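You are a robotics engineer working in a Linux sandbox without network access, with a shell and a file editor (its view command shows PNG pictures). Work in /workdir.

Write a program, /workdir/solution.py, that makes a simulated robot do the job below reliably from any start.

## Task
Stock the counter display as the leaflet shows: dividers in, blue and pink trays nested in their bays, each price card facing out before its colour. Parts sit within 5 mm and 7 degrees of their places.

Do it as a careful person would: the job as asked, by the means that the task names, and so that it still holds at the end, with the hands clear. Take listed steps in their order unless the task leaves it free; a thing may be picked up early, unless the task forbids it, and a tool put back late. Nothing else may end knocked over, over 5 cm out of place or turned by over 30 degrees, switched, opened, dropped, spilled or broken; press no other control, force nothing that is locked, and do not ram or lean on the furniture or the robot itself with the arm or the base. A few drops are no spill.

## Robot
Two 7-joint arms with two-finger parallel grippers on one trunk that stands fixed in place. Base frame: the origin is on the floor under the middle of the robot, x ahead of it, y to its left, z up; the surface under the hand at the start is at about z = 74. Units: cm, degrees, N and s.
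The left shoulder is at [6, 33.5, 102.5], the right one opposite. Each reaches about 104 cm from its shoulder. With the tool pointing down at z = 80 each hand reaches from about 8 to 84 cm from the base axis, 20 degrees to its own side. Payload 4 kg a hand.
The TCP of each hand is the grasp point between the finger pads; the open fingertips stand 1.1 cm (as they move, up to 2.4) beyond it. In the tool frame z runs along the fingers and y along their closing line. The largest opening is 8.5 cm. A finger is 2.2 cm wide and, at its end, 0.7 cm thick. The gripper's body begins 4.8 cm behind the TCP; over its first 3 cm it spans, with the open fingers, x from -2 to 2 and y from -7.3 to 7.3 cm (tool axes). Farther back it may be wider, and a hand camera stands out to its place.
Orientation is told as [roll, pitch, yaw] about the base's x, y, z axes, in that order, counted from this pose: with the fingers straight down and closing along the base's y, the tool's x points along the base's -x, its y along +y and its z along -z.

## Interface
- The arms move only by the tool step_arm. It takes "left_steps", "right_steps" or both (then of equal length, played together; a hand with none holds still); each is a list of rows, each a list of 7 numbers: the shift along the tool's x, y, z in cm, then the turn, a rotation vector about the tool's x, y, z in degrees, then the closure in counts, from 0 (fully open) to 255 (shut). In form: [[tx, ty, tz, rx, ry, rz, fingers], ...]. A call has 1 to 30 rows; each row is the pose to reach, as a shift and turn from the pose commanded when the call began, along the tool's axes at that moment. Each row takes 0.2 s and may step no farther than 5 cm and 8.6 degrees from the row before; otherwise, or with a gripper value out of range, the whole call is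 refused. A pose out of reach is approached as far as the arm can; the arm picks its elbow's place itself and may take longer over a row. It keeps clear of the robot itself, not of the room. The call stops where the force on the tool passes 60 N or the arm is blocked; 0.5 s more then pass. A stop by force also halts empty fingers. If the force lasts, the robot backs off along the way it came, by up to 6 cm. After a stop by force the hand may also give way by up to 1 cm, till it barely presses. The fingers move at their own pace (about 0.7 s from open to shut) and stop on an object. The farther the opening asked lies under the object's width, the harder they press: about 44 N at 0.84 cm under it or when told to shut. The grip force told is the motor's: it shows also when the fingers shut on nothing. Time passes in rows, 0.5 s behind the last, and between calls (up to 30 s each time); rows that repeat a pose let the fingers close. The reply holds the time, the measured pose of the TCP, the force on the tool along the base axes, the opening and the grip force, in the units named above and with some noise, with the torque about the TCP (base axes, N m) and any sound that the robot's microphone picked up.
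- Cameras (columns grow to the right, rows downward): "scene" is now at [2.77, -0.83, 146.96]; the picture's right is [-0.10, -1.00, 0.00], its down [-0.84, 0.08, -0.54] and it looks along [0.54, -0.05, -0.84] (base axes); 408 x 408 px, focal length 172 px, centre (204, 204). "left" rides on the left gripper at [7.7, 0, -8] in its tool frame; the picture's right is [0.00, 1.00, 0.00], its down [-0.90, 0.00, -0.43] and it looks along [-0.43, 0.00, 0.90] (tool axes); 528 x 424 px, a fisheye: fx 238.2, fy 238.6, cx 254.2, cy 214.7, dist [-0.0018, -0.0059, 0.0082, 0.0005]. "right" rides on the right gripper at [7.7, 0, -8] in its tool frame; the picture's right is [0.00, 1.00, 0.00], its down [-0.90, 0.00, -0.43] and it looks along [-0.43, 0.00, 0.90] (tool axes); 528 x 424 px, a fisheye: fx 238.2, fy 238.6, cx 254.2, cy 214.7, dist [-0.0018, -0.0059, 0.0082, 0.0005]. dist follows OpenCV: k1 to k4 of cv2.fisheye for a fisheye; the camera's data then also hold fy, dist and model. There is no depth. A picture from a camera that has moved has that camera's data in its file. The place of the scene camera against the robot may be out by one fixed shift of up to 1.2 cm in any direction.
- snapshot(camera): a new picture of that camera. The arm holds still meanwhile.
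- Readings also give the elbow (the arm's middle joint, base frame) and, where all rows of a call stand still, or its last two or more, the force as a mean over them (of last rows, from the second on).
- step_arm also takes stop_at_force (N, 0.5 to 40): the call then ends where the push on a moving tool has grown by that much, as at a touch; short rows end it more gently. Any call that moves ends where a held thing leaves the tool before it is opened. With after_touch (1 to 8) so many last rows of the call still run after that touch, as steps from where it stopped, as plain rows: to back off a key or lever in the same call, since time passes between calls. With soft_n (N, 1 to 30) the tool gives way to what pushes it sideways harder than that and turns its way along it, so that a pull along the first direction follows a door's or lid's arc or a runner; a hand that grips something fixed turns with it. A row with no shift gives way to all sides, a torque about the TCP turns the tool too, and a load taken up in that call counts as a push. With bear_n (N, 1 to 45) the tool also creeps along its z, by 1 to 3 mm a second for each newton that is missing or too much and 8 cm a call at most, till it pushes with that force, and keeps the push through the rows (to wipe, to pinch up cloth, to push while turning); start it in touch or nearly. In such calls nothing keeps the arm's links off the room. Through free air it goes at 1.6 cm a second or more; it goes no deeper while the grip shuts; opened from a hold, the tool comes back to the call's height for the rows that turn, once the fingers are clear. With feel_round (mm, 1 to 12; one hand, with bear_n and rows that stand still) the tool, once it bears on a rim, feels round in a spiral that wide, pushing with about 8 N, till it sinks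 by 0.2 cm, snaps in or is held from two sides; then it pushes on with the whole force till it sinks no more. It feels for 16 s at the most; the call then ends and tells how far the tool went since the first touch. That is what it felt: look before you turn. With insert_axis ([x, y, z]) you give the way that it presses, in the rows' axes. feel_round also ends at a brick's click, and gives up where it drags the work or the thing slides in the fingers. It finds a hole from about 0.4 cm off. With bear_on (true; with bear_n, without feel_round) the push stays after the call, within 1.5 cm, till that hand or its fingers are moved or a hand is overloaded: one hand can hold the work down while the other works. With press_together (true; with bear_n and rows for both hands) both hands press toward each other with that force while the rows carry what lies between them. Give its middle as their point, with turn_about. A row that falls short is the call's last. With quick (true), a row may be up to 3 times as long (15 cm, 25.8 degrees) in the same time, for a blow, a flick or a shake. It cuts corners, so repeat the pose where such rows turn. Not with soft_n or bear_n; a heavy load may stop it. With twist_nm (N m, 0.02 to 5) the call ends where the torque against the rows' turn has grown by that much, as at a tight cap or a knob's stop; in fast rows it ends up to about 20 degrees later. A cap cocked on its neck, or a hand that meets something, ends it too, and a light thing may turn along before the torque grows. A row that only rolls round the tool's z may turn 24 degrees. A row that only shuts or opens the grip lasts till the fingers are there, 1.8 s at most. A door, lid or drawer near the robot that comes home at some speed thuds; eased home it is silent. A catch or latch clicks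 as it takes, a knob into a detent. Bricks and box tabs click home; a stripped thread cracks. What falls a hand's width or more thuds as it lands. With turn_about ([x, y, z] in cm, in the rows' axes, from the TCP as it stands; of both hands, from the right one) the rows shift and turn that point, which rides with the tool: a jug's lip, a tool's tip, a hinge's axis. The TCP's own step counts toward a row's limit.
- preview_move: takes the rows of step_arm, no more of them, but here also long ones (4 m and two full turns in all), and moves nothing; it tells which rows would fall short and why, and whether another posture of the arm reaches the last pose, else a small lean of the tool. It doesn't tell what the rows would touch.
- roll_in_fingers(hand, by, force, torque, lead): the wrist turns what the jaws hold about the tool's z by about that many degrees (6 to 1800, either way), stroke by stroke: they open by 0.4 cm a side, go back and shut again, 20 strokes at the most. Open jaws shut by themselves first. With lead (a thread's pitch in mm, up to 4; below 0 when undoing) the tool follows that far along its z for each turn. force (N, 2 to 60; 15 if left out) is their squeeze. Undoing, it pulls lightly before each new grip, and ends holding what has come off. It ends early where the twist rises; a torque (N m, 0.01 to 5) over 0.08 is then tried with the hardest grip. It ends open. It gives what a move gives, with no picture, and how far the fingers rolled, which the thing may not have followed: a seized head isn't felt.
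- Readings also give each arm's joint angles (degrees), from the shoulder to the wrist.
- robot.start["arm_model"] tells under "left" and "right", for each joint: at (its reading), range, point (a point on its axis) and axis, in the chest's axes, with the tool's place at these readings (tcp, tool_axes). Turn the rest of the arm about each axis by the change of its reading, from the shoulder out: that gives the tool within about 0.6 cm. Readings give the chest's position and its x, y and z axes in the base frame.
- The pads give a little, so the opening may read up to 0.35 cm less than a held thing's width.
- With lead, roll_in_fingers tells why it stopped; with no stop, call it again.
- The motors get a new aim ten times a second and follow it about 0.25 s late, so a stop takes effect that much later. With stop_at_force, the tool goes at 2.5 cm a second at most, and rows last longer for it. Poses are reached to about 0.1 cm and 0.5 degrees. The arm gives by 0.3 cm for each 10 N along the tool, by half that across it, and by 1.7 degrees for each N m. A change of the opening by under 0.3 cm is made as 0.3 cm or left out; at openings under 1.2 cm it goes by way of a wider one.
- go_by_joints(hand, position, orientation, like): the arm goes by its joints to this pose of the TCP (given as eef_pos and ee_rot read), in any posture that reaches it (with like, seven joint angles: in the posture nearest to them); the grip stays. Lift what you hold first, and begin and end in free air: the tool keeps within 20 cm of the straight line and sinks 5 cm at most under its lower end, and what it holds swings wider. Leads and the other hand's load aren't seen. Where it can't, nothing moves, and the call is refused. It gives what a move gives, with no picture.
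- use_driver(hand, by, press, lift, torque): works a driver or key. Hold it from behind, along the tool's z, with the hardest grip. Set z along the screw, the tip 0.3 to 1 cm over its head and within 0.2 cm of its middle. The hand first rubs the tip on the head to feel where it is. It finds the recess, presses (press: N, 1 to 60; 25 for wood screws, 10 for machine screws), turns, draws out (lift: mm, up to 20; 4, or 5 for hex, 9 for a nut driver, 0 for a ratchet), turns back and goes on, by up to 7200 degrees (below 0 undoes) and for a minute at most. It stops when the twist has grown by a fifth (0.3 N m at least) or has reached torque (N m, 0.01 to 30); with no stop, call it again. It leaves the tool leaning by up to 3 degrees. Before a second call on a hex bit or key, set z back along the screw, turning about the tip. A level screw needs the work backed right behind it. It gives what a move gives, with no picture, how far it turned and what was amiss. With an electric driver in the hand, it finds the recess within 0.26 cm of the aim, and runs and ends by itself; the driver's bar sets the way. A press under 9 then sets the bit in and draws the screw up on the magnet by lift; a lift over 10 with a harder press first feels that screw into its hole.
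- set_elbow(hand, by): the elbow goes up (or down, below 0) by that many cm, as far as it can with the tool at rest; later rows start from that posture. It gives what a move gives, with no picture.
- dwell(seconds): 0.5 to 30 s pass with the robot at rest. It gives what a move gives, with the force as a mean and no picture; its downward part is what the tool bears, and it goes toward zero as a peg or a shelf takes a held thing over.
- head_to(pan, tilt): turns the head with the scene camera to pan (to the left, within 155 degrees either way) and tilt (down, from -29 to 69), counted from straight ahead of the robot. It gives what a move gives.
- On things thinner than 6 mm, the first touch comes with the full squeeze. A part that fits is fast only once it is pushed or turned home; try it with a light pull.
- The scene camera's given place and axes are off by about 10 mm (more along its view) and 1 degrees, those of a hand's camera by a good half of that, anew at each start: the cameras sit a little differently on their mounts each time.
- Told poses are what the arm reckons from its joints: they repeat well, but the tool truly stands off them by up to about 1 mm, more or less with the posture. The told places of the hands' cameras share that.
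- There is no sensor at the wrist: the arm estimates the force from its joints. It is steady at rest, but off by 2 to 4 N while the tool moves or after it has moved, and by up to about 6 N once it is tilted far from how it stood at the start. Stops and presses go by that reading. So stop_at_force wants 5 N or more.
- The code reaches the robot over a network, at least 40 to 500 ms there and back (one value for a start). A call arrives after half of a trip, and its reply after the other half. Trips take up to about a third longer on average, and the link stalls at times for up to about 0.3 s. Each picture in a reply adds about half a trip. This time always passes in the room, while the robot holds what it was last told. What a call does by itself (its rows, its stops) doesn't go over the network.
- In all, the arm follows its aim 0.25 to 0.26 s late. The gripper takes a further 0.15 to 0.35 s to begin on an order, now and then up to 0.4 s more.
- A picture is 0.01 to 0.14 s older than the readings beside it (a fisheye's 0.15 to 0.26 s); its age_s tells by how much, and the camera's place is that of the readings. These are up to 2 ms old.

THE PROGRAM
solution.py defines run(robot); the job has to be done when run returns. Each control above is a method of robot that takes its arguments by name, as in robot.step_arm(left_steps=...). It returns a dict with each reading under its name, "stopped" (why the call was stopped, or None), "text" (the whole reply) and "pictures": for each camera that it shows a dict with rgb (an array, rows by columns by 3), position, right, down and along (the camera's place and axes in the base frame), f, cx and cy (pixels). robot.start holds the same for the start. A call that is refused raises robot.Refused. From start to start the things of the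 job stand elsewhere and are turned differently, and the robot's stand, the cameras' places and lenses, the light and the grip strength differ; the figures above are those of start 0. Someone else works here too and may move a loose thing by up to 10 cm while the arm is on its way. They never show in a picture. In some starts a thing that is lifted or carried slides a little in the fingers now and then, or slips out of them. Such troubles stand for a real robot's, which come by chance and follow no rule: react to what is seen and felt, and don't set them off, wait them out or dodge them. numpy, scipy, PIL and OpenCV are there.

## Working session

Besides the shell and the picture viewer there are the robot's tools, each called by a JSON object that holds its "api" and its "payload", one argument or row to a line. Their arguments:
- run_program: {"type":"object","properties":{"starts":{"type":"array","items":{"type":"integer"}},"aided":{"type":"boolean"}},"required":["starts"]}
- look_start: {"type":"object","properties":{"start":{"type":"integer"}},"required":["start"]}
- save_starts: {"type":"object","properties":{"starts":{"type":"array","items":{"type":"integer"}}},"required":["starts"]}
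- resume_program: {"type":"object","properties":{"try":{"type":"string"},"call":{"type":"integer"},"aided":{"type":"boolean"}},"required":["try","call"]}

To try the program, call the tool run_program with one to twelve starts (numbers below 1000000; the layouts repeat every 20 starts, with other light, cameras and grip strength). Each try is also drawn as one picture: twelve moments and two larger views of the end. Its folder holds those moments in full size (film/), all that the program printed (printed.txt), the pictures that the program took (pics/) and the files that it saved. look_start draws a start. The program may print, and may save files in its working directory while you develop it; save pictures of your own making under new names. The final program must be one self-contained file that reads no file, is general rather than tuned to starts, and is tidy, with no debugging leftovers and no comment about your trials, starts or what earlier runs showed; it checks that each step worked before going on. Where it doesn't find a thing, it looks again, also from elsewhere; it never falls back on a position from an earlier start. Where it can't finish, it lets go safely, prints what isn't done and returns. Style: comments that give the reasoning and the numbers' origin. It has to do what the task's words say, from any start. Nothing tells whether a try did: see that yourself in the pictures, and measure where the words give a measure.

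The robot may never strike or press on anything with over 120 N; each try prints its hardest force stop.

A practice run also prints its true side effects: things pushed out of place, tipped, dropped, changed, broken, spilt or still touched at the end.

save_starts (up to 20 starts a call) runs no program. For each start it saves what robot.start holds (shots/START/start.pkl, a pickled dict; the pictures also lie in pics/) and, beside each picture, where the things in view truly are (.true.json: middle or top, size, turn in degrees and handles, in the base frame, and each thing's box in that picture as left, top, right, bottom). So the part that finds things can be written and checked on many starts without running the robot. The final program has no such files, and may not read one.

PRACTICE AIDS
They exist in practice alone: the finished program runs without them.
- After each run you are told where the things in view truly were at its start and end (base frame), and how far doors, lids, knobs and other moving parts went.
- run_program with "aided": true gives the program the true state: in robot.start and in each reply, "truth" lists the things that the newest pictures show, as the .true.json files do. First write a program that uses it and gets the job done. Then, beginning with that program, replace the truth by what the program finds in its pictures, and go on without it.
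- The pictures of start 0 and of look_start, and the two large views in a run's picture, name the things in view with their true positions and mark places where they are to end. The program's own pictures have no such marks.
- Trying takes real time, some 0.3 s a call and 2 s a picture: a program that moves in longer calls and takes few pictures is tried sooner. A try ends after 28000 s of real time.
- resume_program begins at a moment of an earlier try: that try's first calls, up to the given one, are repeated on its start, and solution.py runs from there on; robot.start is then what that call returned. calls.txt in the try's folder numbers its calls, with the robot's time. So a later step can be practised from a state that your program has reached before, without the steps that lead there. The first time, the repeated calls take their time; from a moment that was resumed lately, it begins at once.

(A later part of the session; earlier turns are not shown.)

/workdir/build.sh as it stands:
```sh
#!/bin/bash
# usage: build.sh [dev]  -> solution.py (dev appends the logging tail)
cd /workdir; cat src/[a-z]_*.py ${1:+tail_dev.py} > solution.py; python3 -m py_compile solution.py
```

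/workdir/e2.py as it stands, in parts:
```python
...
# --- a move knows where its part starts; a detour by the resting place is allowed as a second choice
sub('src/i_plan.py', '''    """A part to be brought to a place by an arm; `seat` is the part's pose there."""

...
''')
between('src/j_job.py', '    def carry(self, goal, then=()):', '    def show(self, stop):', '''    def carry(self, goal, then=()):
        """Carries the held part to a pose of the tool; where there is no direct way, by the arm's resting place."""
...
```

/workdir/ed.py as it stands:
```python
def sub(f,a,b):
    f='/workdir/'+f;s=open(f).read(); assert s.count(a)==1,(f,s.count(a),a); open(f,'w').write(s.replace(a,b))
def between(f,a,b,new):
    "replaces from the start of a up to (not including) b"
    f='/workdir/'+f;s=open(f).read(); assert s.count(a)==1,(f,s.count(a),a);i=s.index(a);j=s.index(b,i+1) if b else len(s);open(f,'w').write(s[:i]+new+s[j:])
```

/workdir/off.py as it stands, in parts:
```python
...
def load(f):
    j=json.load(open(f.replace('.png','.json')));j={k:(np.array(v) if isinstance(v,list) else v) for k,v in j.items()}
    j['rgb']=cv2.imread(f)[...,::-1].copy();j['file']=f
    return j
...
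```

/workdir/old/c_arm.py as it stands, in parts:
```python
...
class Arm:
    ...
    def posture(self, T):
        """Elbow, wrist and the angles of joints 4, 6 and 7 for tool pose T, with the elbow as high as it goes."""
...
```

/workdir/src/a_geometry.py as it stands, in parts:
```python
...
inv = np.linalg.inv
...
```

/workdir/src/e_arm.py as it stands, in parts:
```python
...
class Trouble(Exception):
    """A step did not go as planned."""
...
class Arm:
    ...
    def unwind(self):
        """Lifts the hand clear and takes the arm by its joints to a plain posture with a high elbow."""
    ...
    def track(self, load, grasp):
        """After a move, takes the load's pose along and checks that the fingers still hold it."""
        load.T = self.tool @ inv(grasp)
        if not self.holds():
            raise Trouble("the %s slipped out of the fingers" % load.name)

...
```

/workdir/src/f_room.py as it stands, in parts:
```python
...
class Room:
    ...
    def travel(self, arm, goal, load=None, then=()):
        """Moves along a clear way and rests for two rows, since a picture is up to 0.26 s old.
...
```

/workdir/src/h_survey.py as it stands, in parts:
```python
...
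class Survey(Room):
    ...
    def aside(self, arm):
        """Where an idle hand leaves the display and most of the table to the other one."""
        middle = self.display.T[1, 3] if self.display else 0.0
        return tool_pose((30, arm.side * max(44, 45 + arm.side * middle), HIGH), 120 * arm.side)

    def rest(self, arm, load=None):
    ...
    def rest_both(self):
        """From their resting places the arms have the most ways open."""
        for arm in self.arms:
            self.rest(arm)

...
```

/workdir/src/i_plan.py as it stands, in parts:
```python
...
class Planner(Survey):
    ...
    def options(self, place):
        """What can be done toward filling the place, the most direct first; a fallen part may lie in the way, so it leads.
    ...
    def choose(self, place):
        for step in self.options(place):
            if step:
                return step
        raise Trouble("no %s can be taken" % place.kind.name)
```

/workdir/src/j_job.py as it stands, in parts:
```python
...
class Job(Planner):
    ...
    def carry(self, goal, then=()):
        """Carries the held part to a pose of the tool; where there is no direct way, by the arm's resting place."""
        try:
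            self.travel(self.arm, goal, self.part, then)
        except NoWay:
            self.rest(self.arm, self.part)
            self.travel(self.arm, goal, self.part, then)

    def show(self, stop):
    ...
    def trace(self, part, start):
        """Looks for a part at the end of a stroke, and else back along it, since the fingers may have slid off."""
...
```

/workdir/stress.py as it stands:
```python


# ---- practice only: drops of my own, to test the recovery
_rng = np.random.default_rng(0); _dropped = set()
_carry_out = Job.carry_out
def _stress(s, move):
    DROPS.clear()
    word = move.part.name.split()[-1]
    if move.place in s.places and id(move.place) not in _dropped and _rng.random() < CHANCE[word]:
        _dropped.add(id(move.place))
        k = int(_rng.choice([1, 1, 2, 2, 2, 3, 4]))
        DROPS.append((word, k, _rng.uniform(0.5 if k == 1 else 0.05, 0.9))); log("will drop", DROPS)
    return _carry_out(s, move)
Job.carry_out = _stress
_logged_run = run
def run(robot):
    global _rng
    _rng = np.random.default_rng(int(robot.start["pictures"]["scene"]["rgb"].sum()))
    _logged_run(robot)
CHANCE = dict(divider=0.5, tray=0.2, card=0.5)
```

```bash
cd /workdir && cat src/h_survey.py
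```

```text
# ---------------------------------------------------------------- looking at the table

STEADY = [0.04] * 3 + [0.05] * 3        # scatter of a hand camera's pose from one posture to the next
OVERVIEWS = [((30, 16, 90), (55, 42, 35), (62, 30, 160), (32, 45, 180)),        # x, y and yaw for the left hand
             ((45, 10, 200), (68, 18, 120), (45, 55, 90), (28, 32, 40))]
BLOCK_PLAY = (0.8, 0.8, 0.03, 0.05, 0.05, 5)
TUMBLE_PLAY = (1, 0.5, 0.5, 12, 4, 4)       # pictures tell least about a slide along, and a roll about, the long axis
DOUBTFUL, FOUND, SURE = 0.35, 0.65, 0.85        # shares of a part's edges that pictures confirm; true fits mostly reach 0.8


def steady(views):
    return [Free(STEADY, [view]) for view in views]


class Survey(Room):
    """Finds the things and keeps track of them."""

    def __init__(self, robot):
        super().__init__(robot)
        self.places = leaflet_steps()
        self.kinds = list(dict.fromkeys(place.kind for place in self.places))
        self.cards = [kind for kind in self.kinds if isinstance(kind, Card)]
        self.display, self.lost = None, []

    def parts(self, kind=None):
        return [body for body in self.bodies if isinstance(body, Part) and kind in (None, body.kind)]

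    def loose(self, kind=None):
        return [part for part in self.parts(kind) if not part.place]

    def fallen(self, part):
        """Whether a part is tilted (by over 14 degrees) or rests on something."""
        return part.T[2, 2] < 0.97 or abs(part.T[2, 3] - self.table - part.kind.stands) > 0.6

    def missing(self, kind):
        return sum(place.kind is kind for place in self.places) - len(self.parts(kind))

    def look(self, arm):
        view = arm.look()
        view.hiding = [each.gripper() for each in self.arms]
        return view

    def look_from(self, arm, poses):
        """Pictures from those of the poses that the arm has a clear way to."""
        views = []
        for T in poses:
            try:
                self.travel(arm, arm.drawn_in(T, 2.7))
                views.append(self.look(arm))
            except NoWay:
                continue
        return views

    def aside(self, arm):
        """Where an idle hand leaves the display and most of the table to the other one."""
        middle = self.display.T[1, 3] if self.display else 0.0
        return tool_pose((30, arm.side * max(44, 45 + arm.side * middle), HIGH), 120 * arm.side)

    def rest(self, arm, load=None):
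        if norm(six(inv(self.aside(arm)) @ arm.tool)) > 2:
            try:
                self.travel(arm, self.aside(arm), load)
            except NoWay:
                grasp = load and inv(load.T) @ arm.tool
                arm.unwind()
                if load:
                    arm.track(load, grasp)
                self.travel(arm, self.aside(arm), load)

    def rest_both(self):
        """From their resting places the arms have the most ways open."""
        for arm in self.arms:
            self.rest(arm)

    def overview(self, stops):
        views = []
        for arm in self.arms:
            arm.asked = 8.5
            if arm.flipped():
                arm.unwind()
            views += self.look_from(arm, [tool_pose((x, y * arm.side, HIGH), yaw * arm.side) for x, y, yaw in stops])
        return views

    def nearer(self, point):
        """The hand that is nearer to a point; the other one makes room."""
        arm = min(self.arms, key=lambda each: norm(point - each.shoulder))
        self.rest(self.other(arm))
        return arm

    def close_ups(self, point, distance=30, turns=(-75, 75, 180), lean=0):
        """Pictures of a spot from several sides."""
        arm = self.nearer(point)
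        arm.asked = 8.5
        outward = bearing(point - arm.shoulder)
        return self.look_from(arm, [aimed(point, distance, outward + turn, lean) for turn in turns])

    def calibrate(self, views):
        """Finds the display's pose and the true mounts of both hand cameras (up to 1.6 cm off) in one fit.

        Returns for each hand the share of the display's edges that a typical view of it confirms.
        """
        mounts = [Free((0.5, 0.5, 0.9, 0.6, 0.6, 0.6), [view for view in views if view.arm is arm]) for arm in self.arms]
        for arm, mount in zip(self.arms, mounts):
            mount.value = six(arm.mount)
        stand = Free((1.5, 1.5, 0.1, 0.01, 0.01, 4), [self.display])
        stand.value[2] = self.display.T[2, 3] - self.table
        fit(views, [self.display], [], [*mounts, stand, *steady(views)], (20, 8, 3))
        shares = [np.median([agreement([view], self.display, []) for view in mount.things] or 0) for mount in mounts]
        for arm, mount in zip(self.arms, mounts):
            arm.mount = pose(mount.value[:3], mount.value[3:])
        for view in views:
            view.T = view.told @ view.arm.mount
        return shares

    def find_display(self):
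        """Finds the display from above, then pictures it from all sides for the calibration. Returns all views."""
        views = []
        for stops in OVERVIEWS:
            views += self.overview(stops)
            for _, T in candidates(views, [("grey", DECK, 9.8, 14.5)], self.table, range(-88, 89, 4))[:1]:
                self.display = Body(DISPLAY, T, "display")
            if self.display and max(self.calibrate(views)) > 0.5:
                break
        else:
            raise Trouble("the display was not found")
        self.top = Body(TOP, self.display.T @ flat(-29, 70, 0), "table")        # roughly; it is fitted later
        self.bodies = [self.display, self.top, Body(STAND, np.eye(4), "stand")]
        # Turning about the fingers shows the camera's offset across them, a leaning view the offset along them.
        for yaws in ((290, 200, 110, 20), (245, 155, 65), (270, 180, 90, 0)):
            x, y, z = self.display.T[:3, 3]
            for arm in self.arms:
                views += self.look_from(arm, [aimed((x - 3, y, z + 3), 34, 270 * arm.side, 33),
                                              *(tool_pose((x - 2, y, z + 18), yaw * arm.side) for yaw in yaws)])
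                self.rest(arm)
            if min(self.calibrate(views)) > 0.75:
                self.table = self.display.T[2, 3]
                return views
        raise Trouble("the cameras could not be calibrated")

    def find_fixtures(self, views):
        """Finds the table's edges, and the leaflet and the carton, which only have to be kept clear of."""
        self.top.T[2, 3] = self.table
        fit(views, [self.top], self.bodies, [Free((2, 2, 0.01, 0.01, 0.01, 1), [self.top])], (20, 8, 3))
        behind, yaws = ((self.display.T[0, 3] + 12, TABLE_AREA[0][1]), TABLE_AREA[1]), range(-20, 21, 2)
        for _, T in candidates(views, [("any", 0.3, 4, 21)], self.table, yaws, behind, ((0, 1), (0, -1), (-1, 0)))[:1]:
            leaflet = Body(LEAFLET, T, "leaflet")
            fit(views, [leaflet], self.bodies, [Free((1, 1, 0.01, 0.01, 0.01, 3), [leaflet])], (8, 4))
            self.bodies.append(leaflet)
        top = [("any", 0.3, 7, 9.5), ("wood", 11, 7, 9.5)]
        for _, T in candidates(views, top, self.table, yaws[::2], behind, ((0, 1), (-1, 0)))[:1]:
            self.bodies.append(Body(CARTON, T, "carton"))

    def refit(self, body, views, play, reaches=(8, 4, 3)):
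        """Fits one body to the views. Returns the share of its edges that they confirm."""
        fit(views, [body], self.bodies, [Free(play, [body]), *steady(views)], reaches)
        for view in views:
            view.T = view.told @ view.arm.mount
        return agreement(views, body, self.bodies)

    def spots(self, views, patches, yaws, near=None):
        """Likely poses for a thing, on the whole table or near a pose, and over 1.5 cm from what is known."""
        x, y = (self.display.T if near is None else near)[:2, 3]
        area = ((x - 31, x + 31), (y - 66, y + 66)) if near is None else ((x - 8, x + 8), (y - 8, y + 8))
        found = candidates(views, patches, self.table, yaws, area)
        return (T for _, T in found if self.gaps(apply(T, [[(0, 0, 1)]]), 1.5, [self.top])[0] > 0)

    def tinted(self, card, views, side, height):
        """How much of its tint a card shows across this height on its face (side -1) or its back; 0.15 if that is unseen."""
        points = apply(card.T, [(0.1 * side, y, height + z) for y in (-2, -1, 0, 1, 2) for z in (-0.35, 0, 0.35)])
        facing = [view for view in views if side * unit(view.T[:3, 3] - points[7]) @ card.T[:3, 0] > 0.1]
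        return tint_map(facing, card.kind.tint, points[None]).mean() if facing else 0.15

    def faces_out(self, card, views):
        """Whether the card is the right way round: its back has its tint all over, its face only at the top."""
        return self.tinted(card, views, -1, 2.35) < self.tinted(card, views, 1, 2.35)

    def head_lead(self, card, views):
        """Positive if the card's face shows its coloured band at the top, negative if at the bottom, 0 if it is unseen."""
        return self.tinted(card, views, -1, 3.95) - self.tinted(card, views, -1, 0.65)

    def sunk(self, part):
        """How deep a part reaches into the table or the display's deck; the deck's outer 5 mm are left out."""
        points = apply(inv(self.display.T) @ part.T, part.shape.outline)
        return max(0.0, (DECK * (abs(points[:, :2]) < (9.1, 14.0)).all(1) - points[:, 2]).max())

    def confirm(self, part, views, play, reaches=(8, 4, 3)):
        """Like refit, but halves the share if the fit has ended on another part (nested trays are 0.6 cm apart) or
        has sunk in, which would hide the edges that do not agree."""
        share = self.refit(part, views, play, reaches)
        gaps = [abs(other.middle() - part.middle()) for other in self.parts(part.kind) if other is not part]
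        return share / 2 if any((gap < (1.5, 1.5, 0.35)).all() for gap in gaps) or self.sunk(part) > 0.4 else share

    def find(self, kind, views, guesses):
        """Adds parts of this kind at those guesses that the views confirm; a doubtful one gets a closer look."""
        for T in itertools.islice(guesses, 8):
            part, nearest = Part(kind, T), sorted(views, key=lambda view: norm((view.T - T)[:3, 3]))[:8]
            share = self.confirm(part, nearest, kind.play)
            if isinstance(kind, Card) and not self.faces_out(part, nearest):
                part.T = part.T @ flat(0, 0, 0, 180)
                share = self.confirm(part, nearest, kind.play)
            if DOUBTFUL < share < FOUND:
                share = self.confirm(part, self.close_ups(part.middle(), 27, (-50, 50, 130)), kind.play) + 0.1
            if share > FOUND:
                self.bodies.append(part)
            if not self.missing(kind):
                return

    def find_cards(self, views):
        """The cards are too small to be found from high up, so their wooden block is sought and pictured closely."""
        self.bodies = [body for body in self.bodies if body.shape is not BLOCK]
        wood, yaws = [("wood", 2, 3.8, 3.8)], range(-45, 45, 6)
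        for spot in itertools.islice(self.spots(views, wood, yaws), 3):
            close = self.close_ups(apply(spot, (0, 0, 3)), 25)
            blocks = [Body(BLOCK, T @ flat(0, 0, 0, turn), "block")
                      for T in itertools.islice(self.spots(close, wood, yaws, spot), 1) for turn in (-6, 6, 84, 96)]
            shares = [self.refit(block, close, BLOCK_PLAY, (12, 6, 3)) for block in blocks]
            if max(shares, default=0) > DOUBTFUL:
                block = blocks[np.argmax(shares)]
                self.bodies.append(block)
                for T in (block.T @ flat(x, 0, Card.stands) for x in (-2.5, 2.5)):
                    band = apply(T, [[(0, y, z) for y in (-2, -1, 0, 1, 2) for z in (3.6, 4.0, 4.4)]])
                    for kind in self.cards:
                        if self.missing(kind) and tint_map(close, kind.tint, band).mean() > 0.04:
                            self.find(kind, close, [T])
                return

    def find_all(self, views):
        """Looks for every part that is not known, and again from other places if some are still missing."""
        for stops in (None, *OVERVIEWS[::-1]):
            if stops and any(self.missing(kind) for kind in self.kinds):
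                views = self.overview(stops)
            for kind in self.kinds:
                if kind not in self.cards and self.missing(kind):
                    self.find(kind, views, self.spots(views, kind.patches, kind.yaws))
            if any(self.missing(kind) for kind in self.cards):
                self.find_cards(views)

    def hone(self, part, views, T):
        """Fits a part in any attitude, from pose T and, while in doubt, from round the best fit. Returns the share.

        Narrow and wide searches take turns, since a wide one can also stray from a good guess.
        """
        share, middle = 0.0, part.shape.middle
        for tries, guess in enumerate([*np.zeros((2, 6)), *RANDOM.normal(size=(10, 6)) * TUMBLE_PLAY]):
            part.T = T @ pose(middle + guess[:3], guess[3:]) @ pose(-middle)
            part.T = raised(part.T, self.sunk(part))
            found = self.confirm(part, views, TUMBLE_PLAY, (12, 6, 3) if tries % 2 else (5, 5, 4, 3))
            if found > share:
                share, T = found, part.T
            if share > SURE or (share < DOUBTFUL and tries > 2):
                break
        part.T = T
        return share

    def still_there(self, part, views):
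        """Whether the views confirm a part, which is refitted if so. A fallen one has near misses, so it must fit well."""
        last = part.T
        if self.fallen(part):
            found = self.hone(part, views, last) > SURE
        else:
            found = self.confirm(part, views, part.kind.play, (12, 6, 3)) > FOUND
        part.T = part.T if found else last
        return found

    def locate(self, part, views):
        """Adds a part that has come to rest in any attitude near its last pose, if the best of several fits finds it."""
        last, fits = part.T, []
        for by_colour in (True, False, True, True):
            guess = tumbled(views, part.shape, self.bodies, np.array([*last[:2, 3], self.table])) if by_colour else last
            fits.append((self.hone(part, views, guess), part.T))
            fits.append((self.hone(part, views, part.T @ part.kind.flip), part.T))
            if max(share for share, _ in fits) > SURE:
                break
        share, part.T = max(fits, key=lambda entry: entry[0])
        if share > DOUBTFUL:
            views = [*self.close_ups(part.middle(), 25, (-50, 50, 130)), *views]
            share = self.hone(part, views, part.T)
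        if share < FOUND:
            part.T = last
            return
        if part.kind in self.cards:
            if not self.faces_out(part, views):
                part.T = part.T @ flat(0, 0, 0, 180)
            # A card that lies face down is taken to have toppled about its lower edge; that is checked once it is held.
            if self.head_lead(part, views) + 0.02 * part.T[:3, 1] @ last[:3, 1] < 0:
                part.T = part.T @ part.kind.flip
            self.refit(part, views, TUMBLE_PLAY)
        self.bodies.append(part)

    def review(self, point):
        """Looks a spot over. What is no longer there is sought nearby in any attitude, then upright on the whole table."""
        point = np.array([*point[:2], self.table + 3])
        views = self.close_ups(point, 30, RANDOM.uniform(-20, 20) + np.array([-75, 75, 180]))
        near = [body for body in self.bodies if norm(body.middle() - point) < 18]
        for part in self.loose():
            if part in near and not self.still_there(part, views):
                self.bodies.remove(part)
                self.lost.append(part)
        if any(body.shape is BLOCK and self.refit(body, views, BLOCK_PLAY) < DOUBTFUL for body in near):
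            self.find_cards(views)
        for part in self.lost * min(len(self.lost), 2):     # one that lies against another fits better once that is known
            if self.missing(part.kind) and part not in self.bodies:
                self.locate(part, views)
        self.find_all(views)
        self.lost = [part for part in self.lost if self.missing(part.kind) and part not in self.bodies]
        self.rest_both()
```

```bash
cd /workdir && head -c 1500 runs/052_start603/calls.txt | head -5; sed -n '725,790p' runs/052_start603/calls.txt | cut -c1-120 | head -60; python3 - <<'E'
import pickle,numpy as np
t=pickle.load(open('runs/052_start603/trace.pkl','rb'))
for c,n,r in t[:30]: print(c,n,r['left_eef_pos'],r['left_ee_rot'],r['left_joint angles'])
E
sed -n 1,110p runs/052_start603/log.txt | cut -c1-80 | awk '{print $1}' | uniq -c | head -40
```

```text
1 1.2 s set_elbow
2 1.3 s preview_move
3 5.4 s step_arm
4 5.5 s snapshot
5 5.7 s preview_move
725 1484.7 s preview_move
726 1489.2 s step_arm
727 1490.3 s dwell
728 1499.4 s preview_move
729 1500.2 s preview_move
730 1501.0 s preview_move
731 1503.4 s preview_move
732 1504.1 s preview_move
733 1505.0 s preview_move
734 1505.8 s preview_move
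735 1506.8 s preview_move
736 1516.3 s preview_move
737 1516.5 s preview_move
738 1518.3 s preview_move
739 1518.4 s preview_move
740 1520.2 s preview_move
741 1520.4 s preview_move
742 1523.6 s preview_move
743 1523.7 s preview_move
744 1525.5 s preview_move
745 1525.7 s preview_move
746 1527.5 s preview_move
747 1527.6 s preview_move
748 1529.4 s preview_move
749 1529.5 s preview_move
750 1531.3 s preview_move
751 1531.4 s preview_move
752 1543.2 s preview_move
753 1544.0 s preview_move
754 1544.8 s preview_move
755 1547.2 s preview_move
756 1547.8 s preview_move
757 1548.7 s preview_move
758 1549.4 s preview_move
759 1550.4 s preview_move
760 1559.7 s preview_move
761 1559.8 s preview_move
762 1561.5 s preview_move
763 1561.6 s preview_move
764 1563.2 s preview_move
765 1563.3 s preview_move
766 1566.3 s preview_move
767 1566.4 s preview_move
768 1568.1 s preview_move
769 1568.2 s preview_move
770 1569.8 s preview_move
771 1569.9 s preview_move
772 1571.8 s preview_move
773 1571.9 s preview_move
774 1573.8 s preview_move
775 1573.9 s preview_move
776 1576.7 s preview_move
777 1581.2 s step_arm
778 1581.3 s snapshot
779 1581.5 s preview_move
780 1588.2 s step_arm
781 1590.2 s step_arm
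782 1590.3 s snapshot
783 1590.6 s preview_move
784 1595.2 s step_arm
727 dwell [29.98, 44.0, 108.0] [-0.1, 0.0, 119.9] [18.5, -9.4, 36.5, 107.1, 5.7, 80.4, 76.8]
777 step_arm [29.98, 44.01, 108.01] [-0.1, 0.0, 119.9] [18.5, -9.4, 36.5, 107.1, 5.7, 80.4, 76.8]
780 step_arm [29.98, 44.0, 108.01] [-0.1, 0.0, 119.9] [18.5, -9.4, 36.5, 107.1, 5.7, 80.4, 76.8]
781 step_arm [29.98, 44.0, 108.0] [-0.1, 0.0, 119.9] [18.5, -9.4, 36.5, 107.1, 5.7, 80.4, 76.8]
784 step_arm [29.98, 44.0, 108.0] [-0.1, 0.0, 119.9] [18.5, -9.4, 36.5, 107.1, 5.7, 80.4, 76.8]
787 step_arm [29.98, 44.0, 108.0] [-0.1, 0.0, 119.9] [18.5, -9.4, 36.5, 107.1, 5.7, 80.4, 76.8]
837 step_arm [29.98, 44.01, 108.01] [-0.1, 0.0, 119.9] [18.4, -9.4, 36.5, 107.1, 5.7, 80.4, 76.8]
840 step_arm [29.98, 44.0, 108.0] [-0.1, 0.0, 119.9] [18.4, -9.4, 36.5, 107.1, 5.7, 80.4, 76.8]
841 step_arm [29.98, 44.0, 108.0] [-0.1, 0.0, 119.9] [18.4, -9.4, 36.5, 107.1, 5.7, 80.4, 76.8]
844 step_arm [29.98, 44.0, 108.0] [-0.1, 0.0, 119.9] [18.4, -9.4, 36.5, 107.1, 5.7, 80.4, 76.8]
847 step_arm [29.98, 44.0, 108.0] [-0.1, 0.0, 119.9] [18.4, -9.4, 36.5, 107.1, 5.7, 80.4, 76.8]
897 step_arm [29.98, 44.0, 108.01] [-0.1, 0.0, 119.9] [18.4, -9.4, 36.5, 107.1, 5.7, 80.4, 76.8]
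900 step_arm [29.98, 44.01, 108.0] [-0.1, 0.0, 119.9] [18.4, -9.4, 36.5, 107.1, 5.7, 80.4, 76.8]
901 step_arm [29.98, 44.0, 108.0] [-0.1, 0.0, 119.9] [18.4, -9.4, 36.5, 107.1, 5.7, 80.4, 76.8]
904 step_arm [29.98, 44.0, 108.0] [-0.1, 0.0, 119.9] [18.4, -9.4, 36.5, 107.1, 5.7, 80.4, 76.8]
907 step_arm [29.98, 44.0, 108.01] [-0.1, 0.0, 119.9] [18.4, -9.4, 36.5, 107.1, 5.7, 80.4, 76.8]
957 step_arm [29.98, 44.0, 108.01] [-0.1, 0.0, 119.9] [18.4, -9.4, 36.5, 107.1, 5.7, 80.4, 76.8]
960 step_arm [29.98, 44.0, 108.01] [-0.1, 0.0, 119.9] [18.4, -9.4, 36.5, 107.1, 5.7, 80.4, 76.8]
961 step_arm [29.98, 44.0, 108.0] [-0.1, 0.0, 119.9] [18.4, -9.4, 36.4, 107.1, 5.7, 80.4, 76.8]
964 step_arm [29.98, 44.0, 108.01] [-0.1, 0.0, 119.9] [18.4, -9.4, 36.4, 107.1, 5.7, 80.4, 76.8]
966 set_elbow [29.98, 44.0, 108.01] [-0.1, 0.0, 119.9] [18.4, -9.4, 36.4, 107.1, 5.7, 80.4, 76.8]
968 step_arm [29.98, 44.0, 108.01] [-0.1, 0.0, 119.9] [18.4, -9.4, 36.4, 107.1, 5.7, 80.4, 76.8]
1018 step_arm [29.98, 44.0, 108.01] [-0.1, 0.0, 119.9] [18.4, -9.4, 36.4, 107.1, 5.7, 80.4, 76.8]
1021 step_arm [29.98, 44.0, 108.0] [-0.1, 0.0, 119.9] [18.4, -9.4, 36.4, 107.1, 5.7, 80.4, 76.8]
1022 step_arm [29.98, 44.0, 108.0] [-0.1, 0.0, 119.9] [18.4, -9.4, 36.4, 107.1, 5.7, 80.4, 76.8]
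1025 step_arm [29.98, 44.0, 108.0] [-0.1, 0.0, 119.9] [18.4, -9.4, 36.4, 107.1, 5.7, 80.4, 76.8]
1028 step_arm [29.98, 44.0, 108.0] [-0.1, 0.0, 119.9] [18.4, -9.4, 36.4, 107.1, 5.7, 80.4, 76.8]
1078 step_arm [29.98, 44.0, 108.01] [-0.1, 0.0, 119.9] [18.4, -9.4, 36.4, 107.1, 5.7, 80.4, 76.8]
1081 step_arm [29.98, 44.01, 108.0] [-0.1, 0.0, 119.9] [18.4, -9.4, 36.4, 107.1, 5.7, 80.4, 76.8]
1082 step_arm [29.98, 44.0, 108.01] [-0.1, 0.0, 119.9] [18.4, -9.4, 36.4, 107.1, 5.7, 80.4, 76.8]
     25 727
      1 728
      1 729
      9 730
      1 731
      1 732
      1 733
      1 734
     33 735
      1 737
      1 739
      9 741
      1 743
      1 745
      1 747
      1 749
     22 751
```

```bash
cd /workdir && python3 - <<'E'
from ed import *
sub('src/h_survey.py','''            except NoWay:
                grasp = load and inv(load.T) @ arm.tool
                arm.unwind()
                if load:
                    arm.track(load, grasp)
                self.travel(arm, self.aside(arm), load)
''','''            except NoWay:
                self.rest_afresh(arm, load)

    def rest_afresh(self, arm, load=None):
        """Goes to rest from a plain posture. The joints drift from path to path, and with them the ways that are open."""
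        grasp = load and inv(load.T) @ arm.tool
        arm.unwind()
        if load:
            arm.track(load, grasp)
        self.travel(arm, self.aside(arm), load)
''')
sub('src/j_job.py','''            self.rest(self.arm, self.part)
            self.travel(''','''            self.rest(self.arm, self.part)
            self.rest_afresh(self.arm, self.part)
            self.travel(''')
sub('src/i_plan.py','''        for step in self.options(place):
            if step:
                return step
        raise Trouble("no %s can be taken" % place.kind.name)''','''        """The first option that is open, with the arms as they stand or else from a plain posture."""
        for arms in ((), self.arms):
            for arm in arms:
                self.rest_both()
                self.rest_afresh(arm)
            for step in self.options(place):
                if step:
                    return step
        raise Trouble("no %s can be taken" % place.kind.name)''')
E
python3 mkexp.py 050_start603 726 '[]' 1
```

```text
(no output)
```

{"api": "resume_program", "payload": {
  "try": "050_start603",
  "call": 726
}}

```text
start 603: the program ran to its end; ended at 2077 s after 252 calls; force stops 0; side effects: none; picture: runs/053_start603/film.png
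truly, at the start (base frame, cm): shelf divider middle [21.8, -14.3, 76.5], turned -90.0 degrees; shelf divider middle [25.7, -17.1, 76.5], turned -87.0 degrees; shelf divider middle [32.7, -19.6, 76.5], turned -85.0 degrees; snack tray middle [54.1, 7.8, 75.9], turned -87.0 degrees; snack tray middle [32.4, -62.6, 75.9], turned 9.0 degrees; snack tray middle [40.0, 31.3, 75.9], turned -169.0 degrees; snack tray middle [54.2, -41.1, 75.9], turned -89.0 degrees; snack tray middle [29.8, 6.8, 75.9], turned -89.0 degrees; snack tray middle [32.3, -42.4, 75.9], turned -70.0 degrees; snack tray middle [71.9, 26.1, 75.9], turned 154.0 degrees; price card middle [64.2, -55.7, 77.1], turned -114.0 degrees; price card middle [59.6, -53.7, 77.1], turned -114.0 degrees; counter display middle [47.7, -17.0, 79.0], turned -90.0 degrees; ticket block middle [61.9, -54.7, 75.0], turned -114.0 degrees; leaflet middle [77.5, -12.1, 87.3], turned -99.0 degrees
truly, at the end (base frame, cm): shelf divider middle [48.0, -17.0, 78.7], turned -180.0 degrees; shelf divider middle [47.9, -4.1, 78.7], turned 0.0 degrees; shelf divider middle [48.0, -29.8, 78.7], turned 0.0 degrees; snack tray middle [48.0, -10.8, 78.7], turned -91.0 degrees; snack tray middle [48.0, -10.8, 79.2], turned -91.0 degrees; snack tray middle [48.0, -10.7, 78.1], turned -91.0 degrees; snack tray middle [48.1, -10.7, 79.8], turned -91.0 degrees; snack tray middle [48.0, -23.4, 78.1], turned 90.0 degrees; snack tray middle [48.0, -23.4, 79.2], turned 90.0 degrees; snack tray middle [48.0, -23.4, 78.7], turned 90.0 degrees; price card middle [38.1, -10.6, 76.9], turned -90.0 degrees; price card middle [38.0, -23.5, 76.9], turned -90.0 degrees
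filled 12
```

```bash
cd /workdir && grep -v "^.\{10\} *refit\|not workable" runs/053_start603/log.txt | cut -c1-190 | head -90; cp -r src old/src_053
```

```text
751  1490    ledge False
775  1490    ledge False
775  1490    unwind
779  1588    unwind
793  1598    ledge [17.   -0.5   0.08]
794  1598  choose stroke (pink card[ 32.32 -20.96  74.37  23.85  75.98 -26.07], left, [ 34.17 -22.16  77.34], [ 30.36 -20.93  77.34]) yaw -33 -> -33
801  1633  pushed [ 30.56 -20.96  87.09] [ 46.  52. -45.  74.  42.  66. 119.]
801  1633  review [ 30.6  -20.99  74.82]
817  1665  choose stroke (pink card[ 29.19 -20.01  74.24  24.65  86.57 -25.44], left, [ 30.63 -21.54  76.8 ], [28.45 -4.64 76.8 ]) yaw 103 -> -157
824  1691  pushed [28.51 -4.79 87.2 ] [ 86.  32.  34. 104. -15.  48. -70.]
824  1691  review [28.12 -4.34 74.28]
841  1725  choose stroke (pink card[ 27.27  -6.91  74.32 -52.1   79.19  51.03], right, [28.14 -6.24 76.81], [28.62 26.48 76.81]) yaw -69 -> -45
848  1750  pushed [28.62 26.41 86.92] [ 65.  57. -19.  50.  22.  79.  54.]
848  1750  review [28.09 27.74 74.29]
865  1784  choose stroke (pink card[ 27.9   24.9   74.18 -68.1   70.27  67.66], left, [27.85 26.31 76.8 ], [36.02 47.4  76.8 ]) yaw -137 -> -135
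872  1808  pushed [35.89 47.25 87.3 ] [ -7.  33.  34. 106. -21.  68.   7.]
872  1808  review [35.99 48.15 74.17]
887  1834  choose stroke (pink card[ 36.17  45.64  74.2  -68.99  70.28  68.43], left, [36.19 46.39 76.7 ], [36.12 50.75 76.7 ]) yaw 89 -> 90
894  1855  pushed [36.11 50.67 87.35] [-34.  22.   1. 116.  -8.  46. 131.]
894  1855  review [36.11 52.22 74.17]
918  1926      faces_out False
918  1926      head_lead -0.24
918  1926    located pink card [36.16 52.23 74.15] up [-1.   -0.   -0.01] 
923  1933  choose (pink card[ 36.16  49.93  74.18 -69.92  69.66  68.67], left, 72, place[-10.06  -6.4    0.6 ], 10.98)
930  1951    shift True off [-0.01 -0.03 -0.07  0.2   0.17 -0.1 ] z 11.12 open 0.15 j [-78.  75.  -8.  85. -44. 100.  70.]
931  1954    shift True off [ 0.02 -0.05 -0.09 -0.1  -0.   -0.  ] z 11.09 open 0.15 j [-64.  80. -12.  65. -53. 102.  55.]
935  1968    shift True off [-0.01  0.12 -0.03  0.17  0.13 -0.14] z 6.95 open 0.15 j [  87.   33.   11.  115.   70.   21. -148.]
940  1976    held: [-0.07  0.    0.1  -0.   -0.42 -0.  ] D [-0.    0.04  0.04  0.12] share 0.86/0.78 fits 1  
940  1976    head_lead 0.16
944  1990    shift True off [ 0.02  0.04 -0.02 -0.   -0.06  0.13] z 6.96 open 0.15 j [ 22.  56. -59.  91.  57.  34.  -8.]
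945  1992    shift True off [-0.05 -0.01 -0.06  0.1  -0.06  0.  ] z 4.16 open 0.15 j [ 22.  60. -59.  89.  59.  33.  -7.]
946  1992    held: [-0.05  0.01 -0.02 -0.04 -0.38 -0.07] D [-0.05  0.08 -0.01  0.03] share 0.75/0.81 fits 4  
946  1992    short 0.1
947  1995    shift True off [-0.03  0.02  0.04 -0.02  0.19  0.01] z 3.86 open 0.15 j [ 21.  60. -59.  89.  60.  33.  -6.]
948  1997      !! stopped in row 10 (left hand): the force on the tool changed by as much as was asked; the  [] 
948  1997    shift False off [ 0.05  0.09  1.7  -0.02  0.1  -0.04] z 2.42 open 0.15 j [ 22.  61. -57.  90.  61.  31.  -7.]
949  1999    shift True off [-0.02 -0.04  0.   -0.02  0.19  0.01] z 4.92 open 0.15 j [ 21.  60. -59.  89.  58.  34.  -5.]
950  2004    shift True off [-0.02  0.04 -0.04 -0.25 -0.3  -0.03] z 6.97 open 0.15 j [  98.   34.   26.  115.   56.   16. -138.]
955  2012    held: [ 0.01  0.   -0.06 -0.    0.95 -0.  ] D [ 0.03 -0.07  0.01 -0.04] share 0.88/0.79 fits 1  
955  2012    head_lead 0.16
959  2026    shift True off [-0.04 -0.03 -0.02  0.03  0.19  0.11] z 6.99 open 0.15 j [ 23.  56. -59.  90.  56.  35.  -8.]
960  2028    shift True off [-0.02 -0.04  0.04 -0.17 -0.33  0.05] z 4.26 open 0.15 j [ 22.  59. -57.  89.  58.  33.  -6.]
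961  2028    held: [ 0.  0.  0. -0.  0.  0.] D [-0.03  0.04  0.01 -0.02] share 0.75/0.84 fits 2  
961  2028    short 0.2
962  2030    shift True off [-0.05 -0.03 -0.01  0.03 -0.07  0.02] z 3.82 open 0.15 j [ 22.  60. -57.  88.  58.  33.  -5.]
963  2034    shift True off [ 0.04  0.03  0.02  0.03 -0.07  0.02] z 0.85 open 0.15 j [ 23.  62. -54.  89.  60.  29.  -7.]
975  2067      seated: [-0.01 -0.08  0.05  0.01  0.33 -0.13] D [ 0.02 -0.01 -0.03 -0.09] share 0.93/0.77 fits 1  est [-10.08  -6.48   0.68]
975  2067      faces_out True
975  2067    filled [0.11 0.33]
975  2067  free_hand
978  2077  cpu 128.461327103
```

```bash
cd /workdir && ./build.sh dev && cat stress.py >> solution.py && python3 -m py_compile solution.py
```

```text
(no output)
```

{"api": "run_program", "payload": {
  "starts": [606,607,608,609,610,611]
}}

```text
start 606: the program ran to its end; ended at 1911 s after 914 calls; force stops 0; side effects: none; picture: runs/054_start606/film.png
truly, at the start (base frame, cm): shelf divider middle [38.5, 19.0, 76.5], turned 92.0 degrees; shelf divider middle [43.4, -1.5, 76.5], turned -83.0 degrees; shelf divider middle [49.3, 3.3, 76.5], turned -86.0 degrees; snack tray middle [70.0, 27.1, 75.9], turned -82.0 degrees; snack tray middle [56.2, -49.6, 75.9], turned -96.0 degrees; snack tray middle [59.2, 46.4, 75.9], turned -161.0 degrees; snack tray middle [71.5, -23.8, 75.9], turned 105.0 degrees; snack tray middle [49.8, 25.2, 75.9], turned -86.0 degrees; snack tray middle [51.7, -29.5, 75.9], turned 158.0 degrees; snack tray middle [77.5, 47.3, 75.9], turned 37.0 degrees; price card middle [76.3, -38.1, 77.1], turned -80.0 degrees; price card middle [71.3, -38.9, 77.1], turned -80.0 degrees; counter display middle [62.7, 3.0, 79.0], turned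 -90.0 degrees
truly, at the end (base frame, cm): shelf divider middle [63.0, 3.0, 78.7], turned -180.0 degrees; shelf divider middle [63.1, -9.8, 78.7], turned 0.0 degrees; shelf divider middle [63.1, 15.8, 78.7], turned 180.0 degrees; snack tray middle [62.9, 9.3, 79.2], turned -90.0 degrees; snack tray middle [63.0, 9.3, 79.8], turned 90.0 degrees; snack tray middle [62.9, 9.3, 78.1], turned -90.0 degrees; snack tray middle [62.9, 9.3, 78.7], turned 90.0 degrees; snack tray middle [62.8, -3.4, 78.7], turned -90.0 degrees; snack tray middle [62.8, -3.4, 78.1], turned 90.0 degrees; snack tray middle [62.9, -3.4, 79.2], turned 90.0 degrees; price card middle [52.9, 9.3, 76.9], turned -90.0 degrees; price card middle [53.0, -3.5, 76.9], turned -90.0 degrees
the divider slipped out of the fingers; looking again
the divider slipped out of the fingers; looking again
the pink tray is not where it was; looking again
the blue tray slipped out of the fingers; looking again
the pink tray slipped out of the fingers; looking again
the pink tray slipped out of the fingers; looking again
the blue card slipped out of the fingers; looking again
the pink card slipped out of the fingers; looking again
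The display is stocked.

start 607: the program ran to its end; ended at 1493 s after 788 calls; force stops 0; side effects: none; picture: runs/054_start607/film.png
truly, at the start (base frame, cm): shelf divider middle [22.2, -2.4, 76.5], turned 75.0 degrees; shelf divider middle [28.7, -14.9, 76.5], turned -89.0 degrees; shelf divider middle [34.2, -20.8, 76.5], turned -92.0 degrees; snack tray middle [61.0, 6.0, 75.9], turned -104.0 degrees; snack tray middle [42.5, -61.0, 75.9], turned 81.0 degrees; snack tray middle [37.9, 23.3, 75.9], turned 5.0 degrees; snack tray middle [50.0, -40.7, 75.9], turned -79.0 degrees; snack tray middle [35.8, 5.7, 75.9], turned -97.0 degrees; snack tray middle [31.1, -40.9, 75.9], turned -90.0 degrees; snack tray middle [66.1, 25.2, 75.9], turned -102.0 degrees; price card middle [62.0, -56.1, 77.1], turned -77.0 degrees; price card middle [57.1, -57.2, 77.1], turned -77.0 degrees; counter display middle [47.7, -17.0, 79.0], turned -90.0 degrees; leaflet middle [79.5, -26.5, 87.3], turned -89.0 degrees; ticket block middle [59.5, -56.6, 75.0], turned -77.0 degrees
truly, at the end (base frame, cm): shelf divider middle [48.1, -29.8, 78.7], turned 0.0 degrees; shelf divider middle [48.0, -17.0, 78.7], turned 180.0 degrees; shelf divider middle [48.0, -4.2, 78.7], turned -180.0 degrees; snack tray middle [48.1, -10.6, 78.7], turned -90.0 degrees; snack tray middle [42.5, -61.0, 75.9], turned 81.0 degrees; snack tray middle [50.0, -40.7, 75.9], turned -79.0 degrees; snack tray middle [48.1, -23.5, 78.1], turned 90.0 degrees; snack tray middle [31.1, -40.9, 75.9], turned -90.0 degrees; snack tray middle [64.7, 25.7, 75.9], turned -103.0 degrees; price card middle [62.0, -56.1, 77.1], turned -77.0 degrees; price card middle [57.1, -57.2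, 77.1], turned -77.0 degrees; ticket block middle [59.5, -56.6, 75.0], turned -77.0 degrees
the divider slipped out of the fingers; looking again
the blue tray slipped out of the fingers; looking again
no post for the right hand to watch from; looking again
no post for the right hand to watch from; looking again
no post for the right hand to watch from; looking again
no post for the right hand to watch from; looking again
no post for the right hand to watch from; looking again
the pink tray slipped out of the fingers; looking again
no post for the right hand to watch from; looking again
no post for the right hand to watch from; looking again
no post for the right hand to watch from; looking again
Stopping: no pink tray could be put in
Not done: pink tray, blue tray, pink tray, blue tray, blue card, pink card

start 608: the program ran to its end; ended at 2858 s after 1199 calls; force stops 0; side effects: none; picture: runs/054_start608/film.png
truly, at the start (base frame, cm): shelf divider middle [21.9, -7.8, 76.5], turned 102.0 degrees; shelf divider middle [29.0, -3.7, 76.5], turned -84.0 degrees; shelf divider middle [35.0, -0.6, 76.5], turned -90.0 degrees; snack tray middle [56.9, 25.1, 75.9], turned 135.0 degrees; snack tray middle [34.6, -49.6, 75.9], turned 101.0 degrees; snack tray middle [37.0, 42.8, 75.9], turned -87.0 degrees; snack tray middle [57.9, -26.8, 75.9], turned -66.0 degrees; snack tray middle [37.5, 23.7, 75.9], turned -93.0 degrees; snack tray middle [35.5, -29.6, 75.9], turned -48.0 degrees; snack tray middle [60.8, 43.7, 75.9], turned 78.0 degrees; price card middle [54.6, -41.2, 77.1], turned -86.0 degrees; price card middle [49.6, -41.6, 77.1], turned -86.0 degrees; counter display middle [47.7, -2.0, 79.0], turned -90.0 degrees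; leaflet middle [80.1, -3.9, 87.3], turned -87.0 degrees; ticket block middle [52.1, -41.4, 75.0], turned -86.0 degrees
truly, at the end (base frame, cm): shelf divider middle [48.0, -2.0, 78.7], turned -180.0 degrees; shelf divider middle [48.0, -14.8, 78.7], turned 0.0 degrees; shelf divider middle [48.1, 10.8, 78.7], turned -180.0 degrees; snack tray middle [48.1, 4.3, 78.7], turned -91.0 degrees; snack tray middle [48.1, 4.4, 79.2], turned 89.0 degrees; snack tray middle [48.1, 4.4, 79.8], turned -91.0 degrees; snack tray middle [48.1, -8.4, 78.1], turned 90.0 degrees; snack tray middle [48.1, -8.4, 78.7], turned -90.0 degrees; snack tray middle [48.1, -8.5, 79.2], turned 90.0 degrees; price card middle [38.1, 4.4, 76.9], turned -90.0 degrees; price card middle [37.9, -8.4, 76.9], turned -90.0 degrees; ticket block middle [52.1, -41.4, 75.0], turned -85.0 degrees
the divider slipped out of the fingers; looking again
the divider slipped out of the fingers; looking again
the fingers missed the blue tray; looking again
the blue tray slipped out of the fingers; looking again
the pink tray slipped out of the fingers; looking again
the pink tray slipped out of the fingers; looking again
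the pink card slipped out of the fingers; looking again
the pink card slipped out of the fingers; looking again
the right hand did not get through; looking again
the pink card slipped out of the fingers; looking again
The display is stocked.

start 609: the program ran to its end; ended at 1768 s after 841 calls; force stops 0; side effects: deck ticket pink on the floor; picture: runs/054_start609/film.png
truly, at the start (base frame, cm): shelf divider middle [38.9, -15.4, 76.5], turned -93.0 degrees; shelf divider middle [44.7, -6.1, 76.5], turned -93.0 degrees; shelf divider middle [49.0, -6.9, 76.5], turned -92.0 degrees; snack tray middle [69.8, 19.7, 75.9], turned 173.0 degrees; snack tray middle [45.3, -50.0, 75.9], turned -27.0 degrees; snack tray middle [51.9, 39.7, 75.9], turned 116.0 degrees; snack tray middle [72.9, -31.4, 75.9], turned -96.0 degrees; snack tray middle [43.1, 16.5, 75.9], turned -11.0 degrees; snack tray middle [51.3, -33.5, 75.9], turned -88.0 degrees; snack tray middle [83.1, 41.5, 75.9], turned 22.0 degrees; price card middle [63.7, -47.4, 77.1], turned -119.0 degrees; price card middle [59.4, -44.9, 77.1], turned -119.0 degrees; counter display middle [62.7, -7.0, 79.0], turned -90.0 degrees; ticket block middle [61.6, -46.1, 75.0], turned -119.0 degrees
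truly, at the end (base frame, cm): shelf divider middle [62.9, 5.8, 78.7], turned 180.0 degrees; shelf divider middle [63.1, -19.7, 78.7], turned 0.0 degrees; shelf divider middle [63.0, -6.9, 78.7], turned 180.0 degrees; snack tray middle [62.9, -0.6, 79.2], turned -90.0 degrees; snack tray middle [62.9, -0.6, 78.7], turned 90.0 degrees; snack tray middle [63.0, -0.6, 79.8], turned -90.0 degrees; snack tray middle [63.0, -13.3, 78.1], turned -90.0 degrees; snack tray middle [63.0, -13.2, 79.2], turned 90.0 degrees; snack tray middle [63.0, -13.3, 78.7], turned 90.0 degrees; price card middle [53.1, -0.5, 76.9], turned -90.0 degrees; price card middle [18.7, 35.4, 0.1], turned -53.0 degrees
the divider slipped out of the fingers; looking again
the divider slipped out of the fingers; looking again
the blue tray slipped out of the fingers; looking again
the blue card slipped out of the fingers; looking again
the pink card slipped out of the fingers; looking again
the pink card is not seen where it should be; looking again
no clear way for the left hand; looking again
no clear way for the left hand; looking again
no clear way for the left hand; looking again
no clear way for the left hand; looking again
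no clear way for the left hand; looking again
no clear way for the left hand; looking again
no clear way for the left hand; looking again
Stopping: no pink card could be put in
no clear way for the left hand
Not done: pink card

start 610: the program ran to its end; ended at 3505 s after 1416 calls; force stops 0; side effects: none; picture: runs/054_start610/film.png
truly, at the start (base frame, cm): shelf divider middle [32.5, -3.7, 76.5], turned -77.0 degrees; shelf divider middle [39.2, 0.8, 76.5], turned -88.0 degrees; shelf divider middle [44.0, 1.0, 76.5], turned -87.0 degrees; snack tray middle [68.6, 22.3, 75.9], turned -93.0 degrees; snack tray middle [48.3, -48.0, 75.9], turned -53.0 degrees; snack tray middle [40.6, 44.9, 75.9], turned -78.0 degrees; snack tray middle [65.1, -24.7, 75.9], turned -91.0 degrees; snack tray middle [49.2, 24.2, 75.9], turned -87.0 degrees; snack tray middle [45.7, -30.8, 75.9], turned -96.0 degrees; snack tray middle [61.5, 41.8, 75.9], turned 56.0 degrees; price card middle [66.6, -41.9, 77.1], turned -94.0 degrees; price card middle [61.6, -41.6, 77.1], turned -94.0 degrees; counter display middle [57.7, -2.0, 79.0], turned -90.0 degrees
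truly, at the end (base frame, cm): shelf divider middle [58.0, -14.8, 78.7], turned 0.0 degrees; shelf divider middle [58.1, -2.0, 78.7], turned 0.0 degrees; shelf divider middle [58.1, 10.8, 78.7], turned 0.0 degrees; snack tray middle [58.1, 4.3, 79.2], turned -90.0 degrees; snack tray middle [58.1, 4.3, 78.7], turned 90.0 degrees; snack tray middle [58.1, 4.4, 79.8], turned -90.0 degrees; snack tray middle [58.1, -8.5, 78.7], turned -91.0 degrees; snack tray middle [58.1, -8.5, 78.1], turned -91.0 degrees; snack tray middle [58.1, -8.5, 79.2], turned 89.0 degrees; price card middle [48.0, 4.5, 76.9], turned -90.0 degrees; price card middle [47.9, -8.4, 76.9], turned -90.0 degrees
the divider slipped out of the fingers; looking again
the pink tray is not where it was; looking again
the pink tray slipped out of the fingers; looking again
the blue tray slipped out of the fingers; looking again
the blue card slipped out of the fingers; looking again
the blue card slipped out of the fingers; looking again
the pink card slipped out of the fingers; looking again
the pink card slipped out of the fingers; looking again
The display is stocked.

start 611: the program ran to its end; ended at 2202 s after 933 calls; force stops 0; side effects: none; picture: runs/054_start611/film.png
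truly, at the start (base frame, cm): shelf divider middle [28.2, -16.5, 76.5], turned 95.0 degrees; shelf divider middle [34.1, -13.6, 76.5], turned -83.0 degrees; shelf divider middle [38.6, -12.0, 76.5], turned -90.0 degrees; snack tray middle [60.6, 12.8, 75.9], turned -74.0 degrees; snack tray middle [41.3, -56.3, 75.9], turned 96.0 degrees; snack tray middle [35.5, 34.0, 75.9], turned 85.0 degrees; snack tray middle [75.5, -33.2, 75.9], turned -104.0 degrees; snack tray middle [38.7, 15.2, 75.9], turned -84.0 degrees; snack tray middle [36.9, -37.6, 75.9], turned -117.0 degrees; snack tray middle [56.2, 31.1, 75.9], turned 176.0 degrees; price card middle [69.5, -51.8, 77.1], turned -123.0 degrees; price card middle [65.3, -49.1, 77.1], turned -123.0 degrees; counter display middle [52.7, -12.0, 79.0], turned -90.0 degrees; leaflet middle [82.2, 0.3, 87.3], turned -91.0 degrees; ticket block middle [67.4, -50.4, 75.0], turned -123.0 degrees
truly, at the end (base frame, cm): shelf divider middle [53.0, 0.8, 78.7], turned -180.0 degrees; shelf divider middle [53.1, -12.0, 78.7], turned -180.0 degrees; shelf divider middle [53.0, -24.8, 78.7], turned -180.0 degrees; snack tray middle [53.1, -5.8, 78.7], turned -90.0 degrees; snack tray middle [53.0, -5.8, 79.2], turned 90.0 degrees; snack tray middle [53.1, -5.8, 79.8], turned -90.0 degrees; snack tray middle [53.0, -18.4, 78.1], turned -90.0 degrees; snack tray middle [53.0, -18.4, 79.2], turned 90.0 degrees; snack tray middle [53.0, -18.4, 78.7], turned -90.0 degrees; price card middle [43.0, -5.6, 76.9], turned -90.0 degrees; price card middle [43.1, -18.5, 76.9], turned -90.0 degrees
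the divider slipped out of the fingers; looking again
the divider slipped out of the fingers; looking again
the pink tray slipped out of the fingers; looking again
the pink tray slipped out of the fingers; looking again
the pink tray slipped out of the fingers; looking again
the pink tray slipped out of the fingers; looking again
the pink card slipped out of the fingers; looking again
the pink card slipped out of the fingers; looking again
The display is stocked.
```

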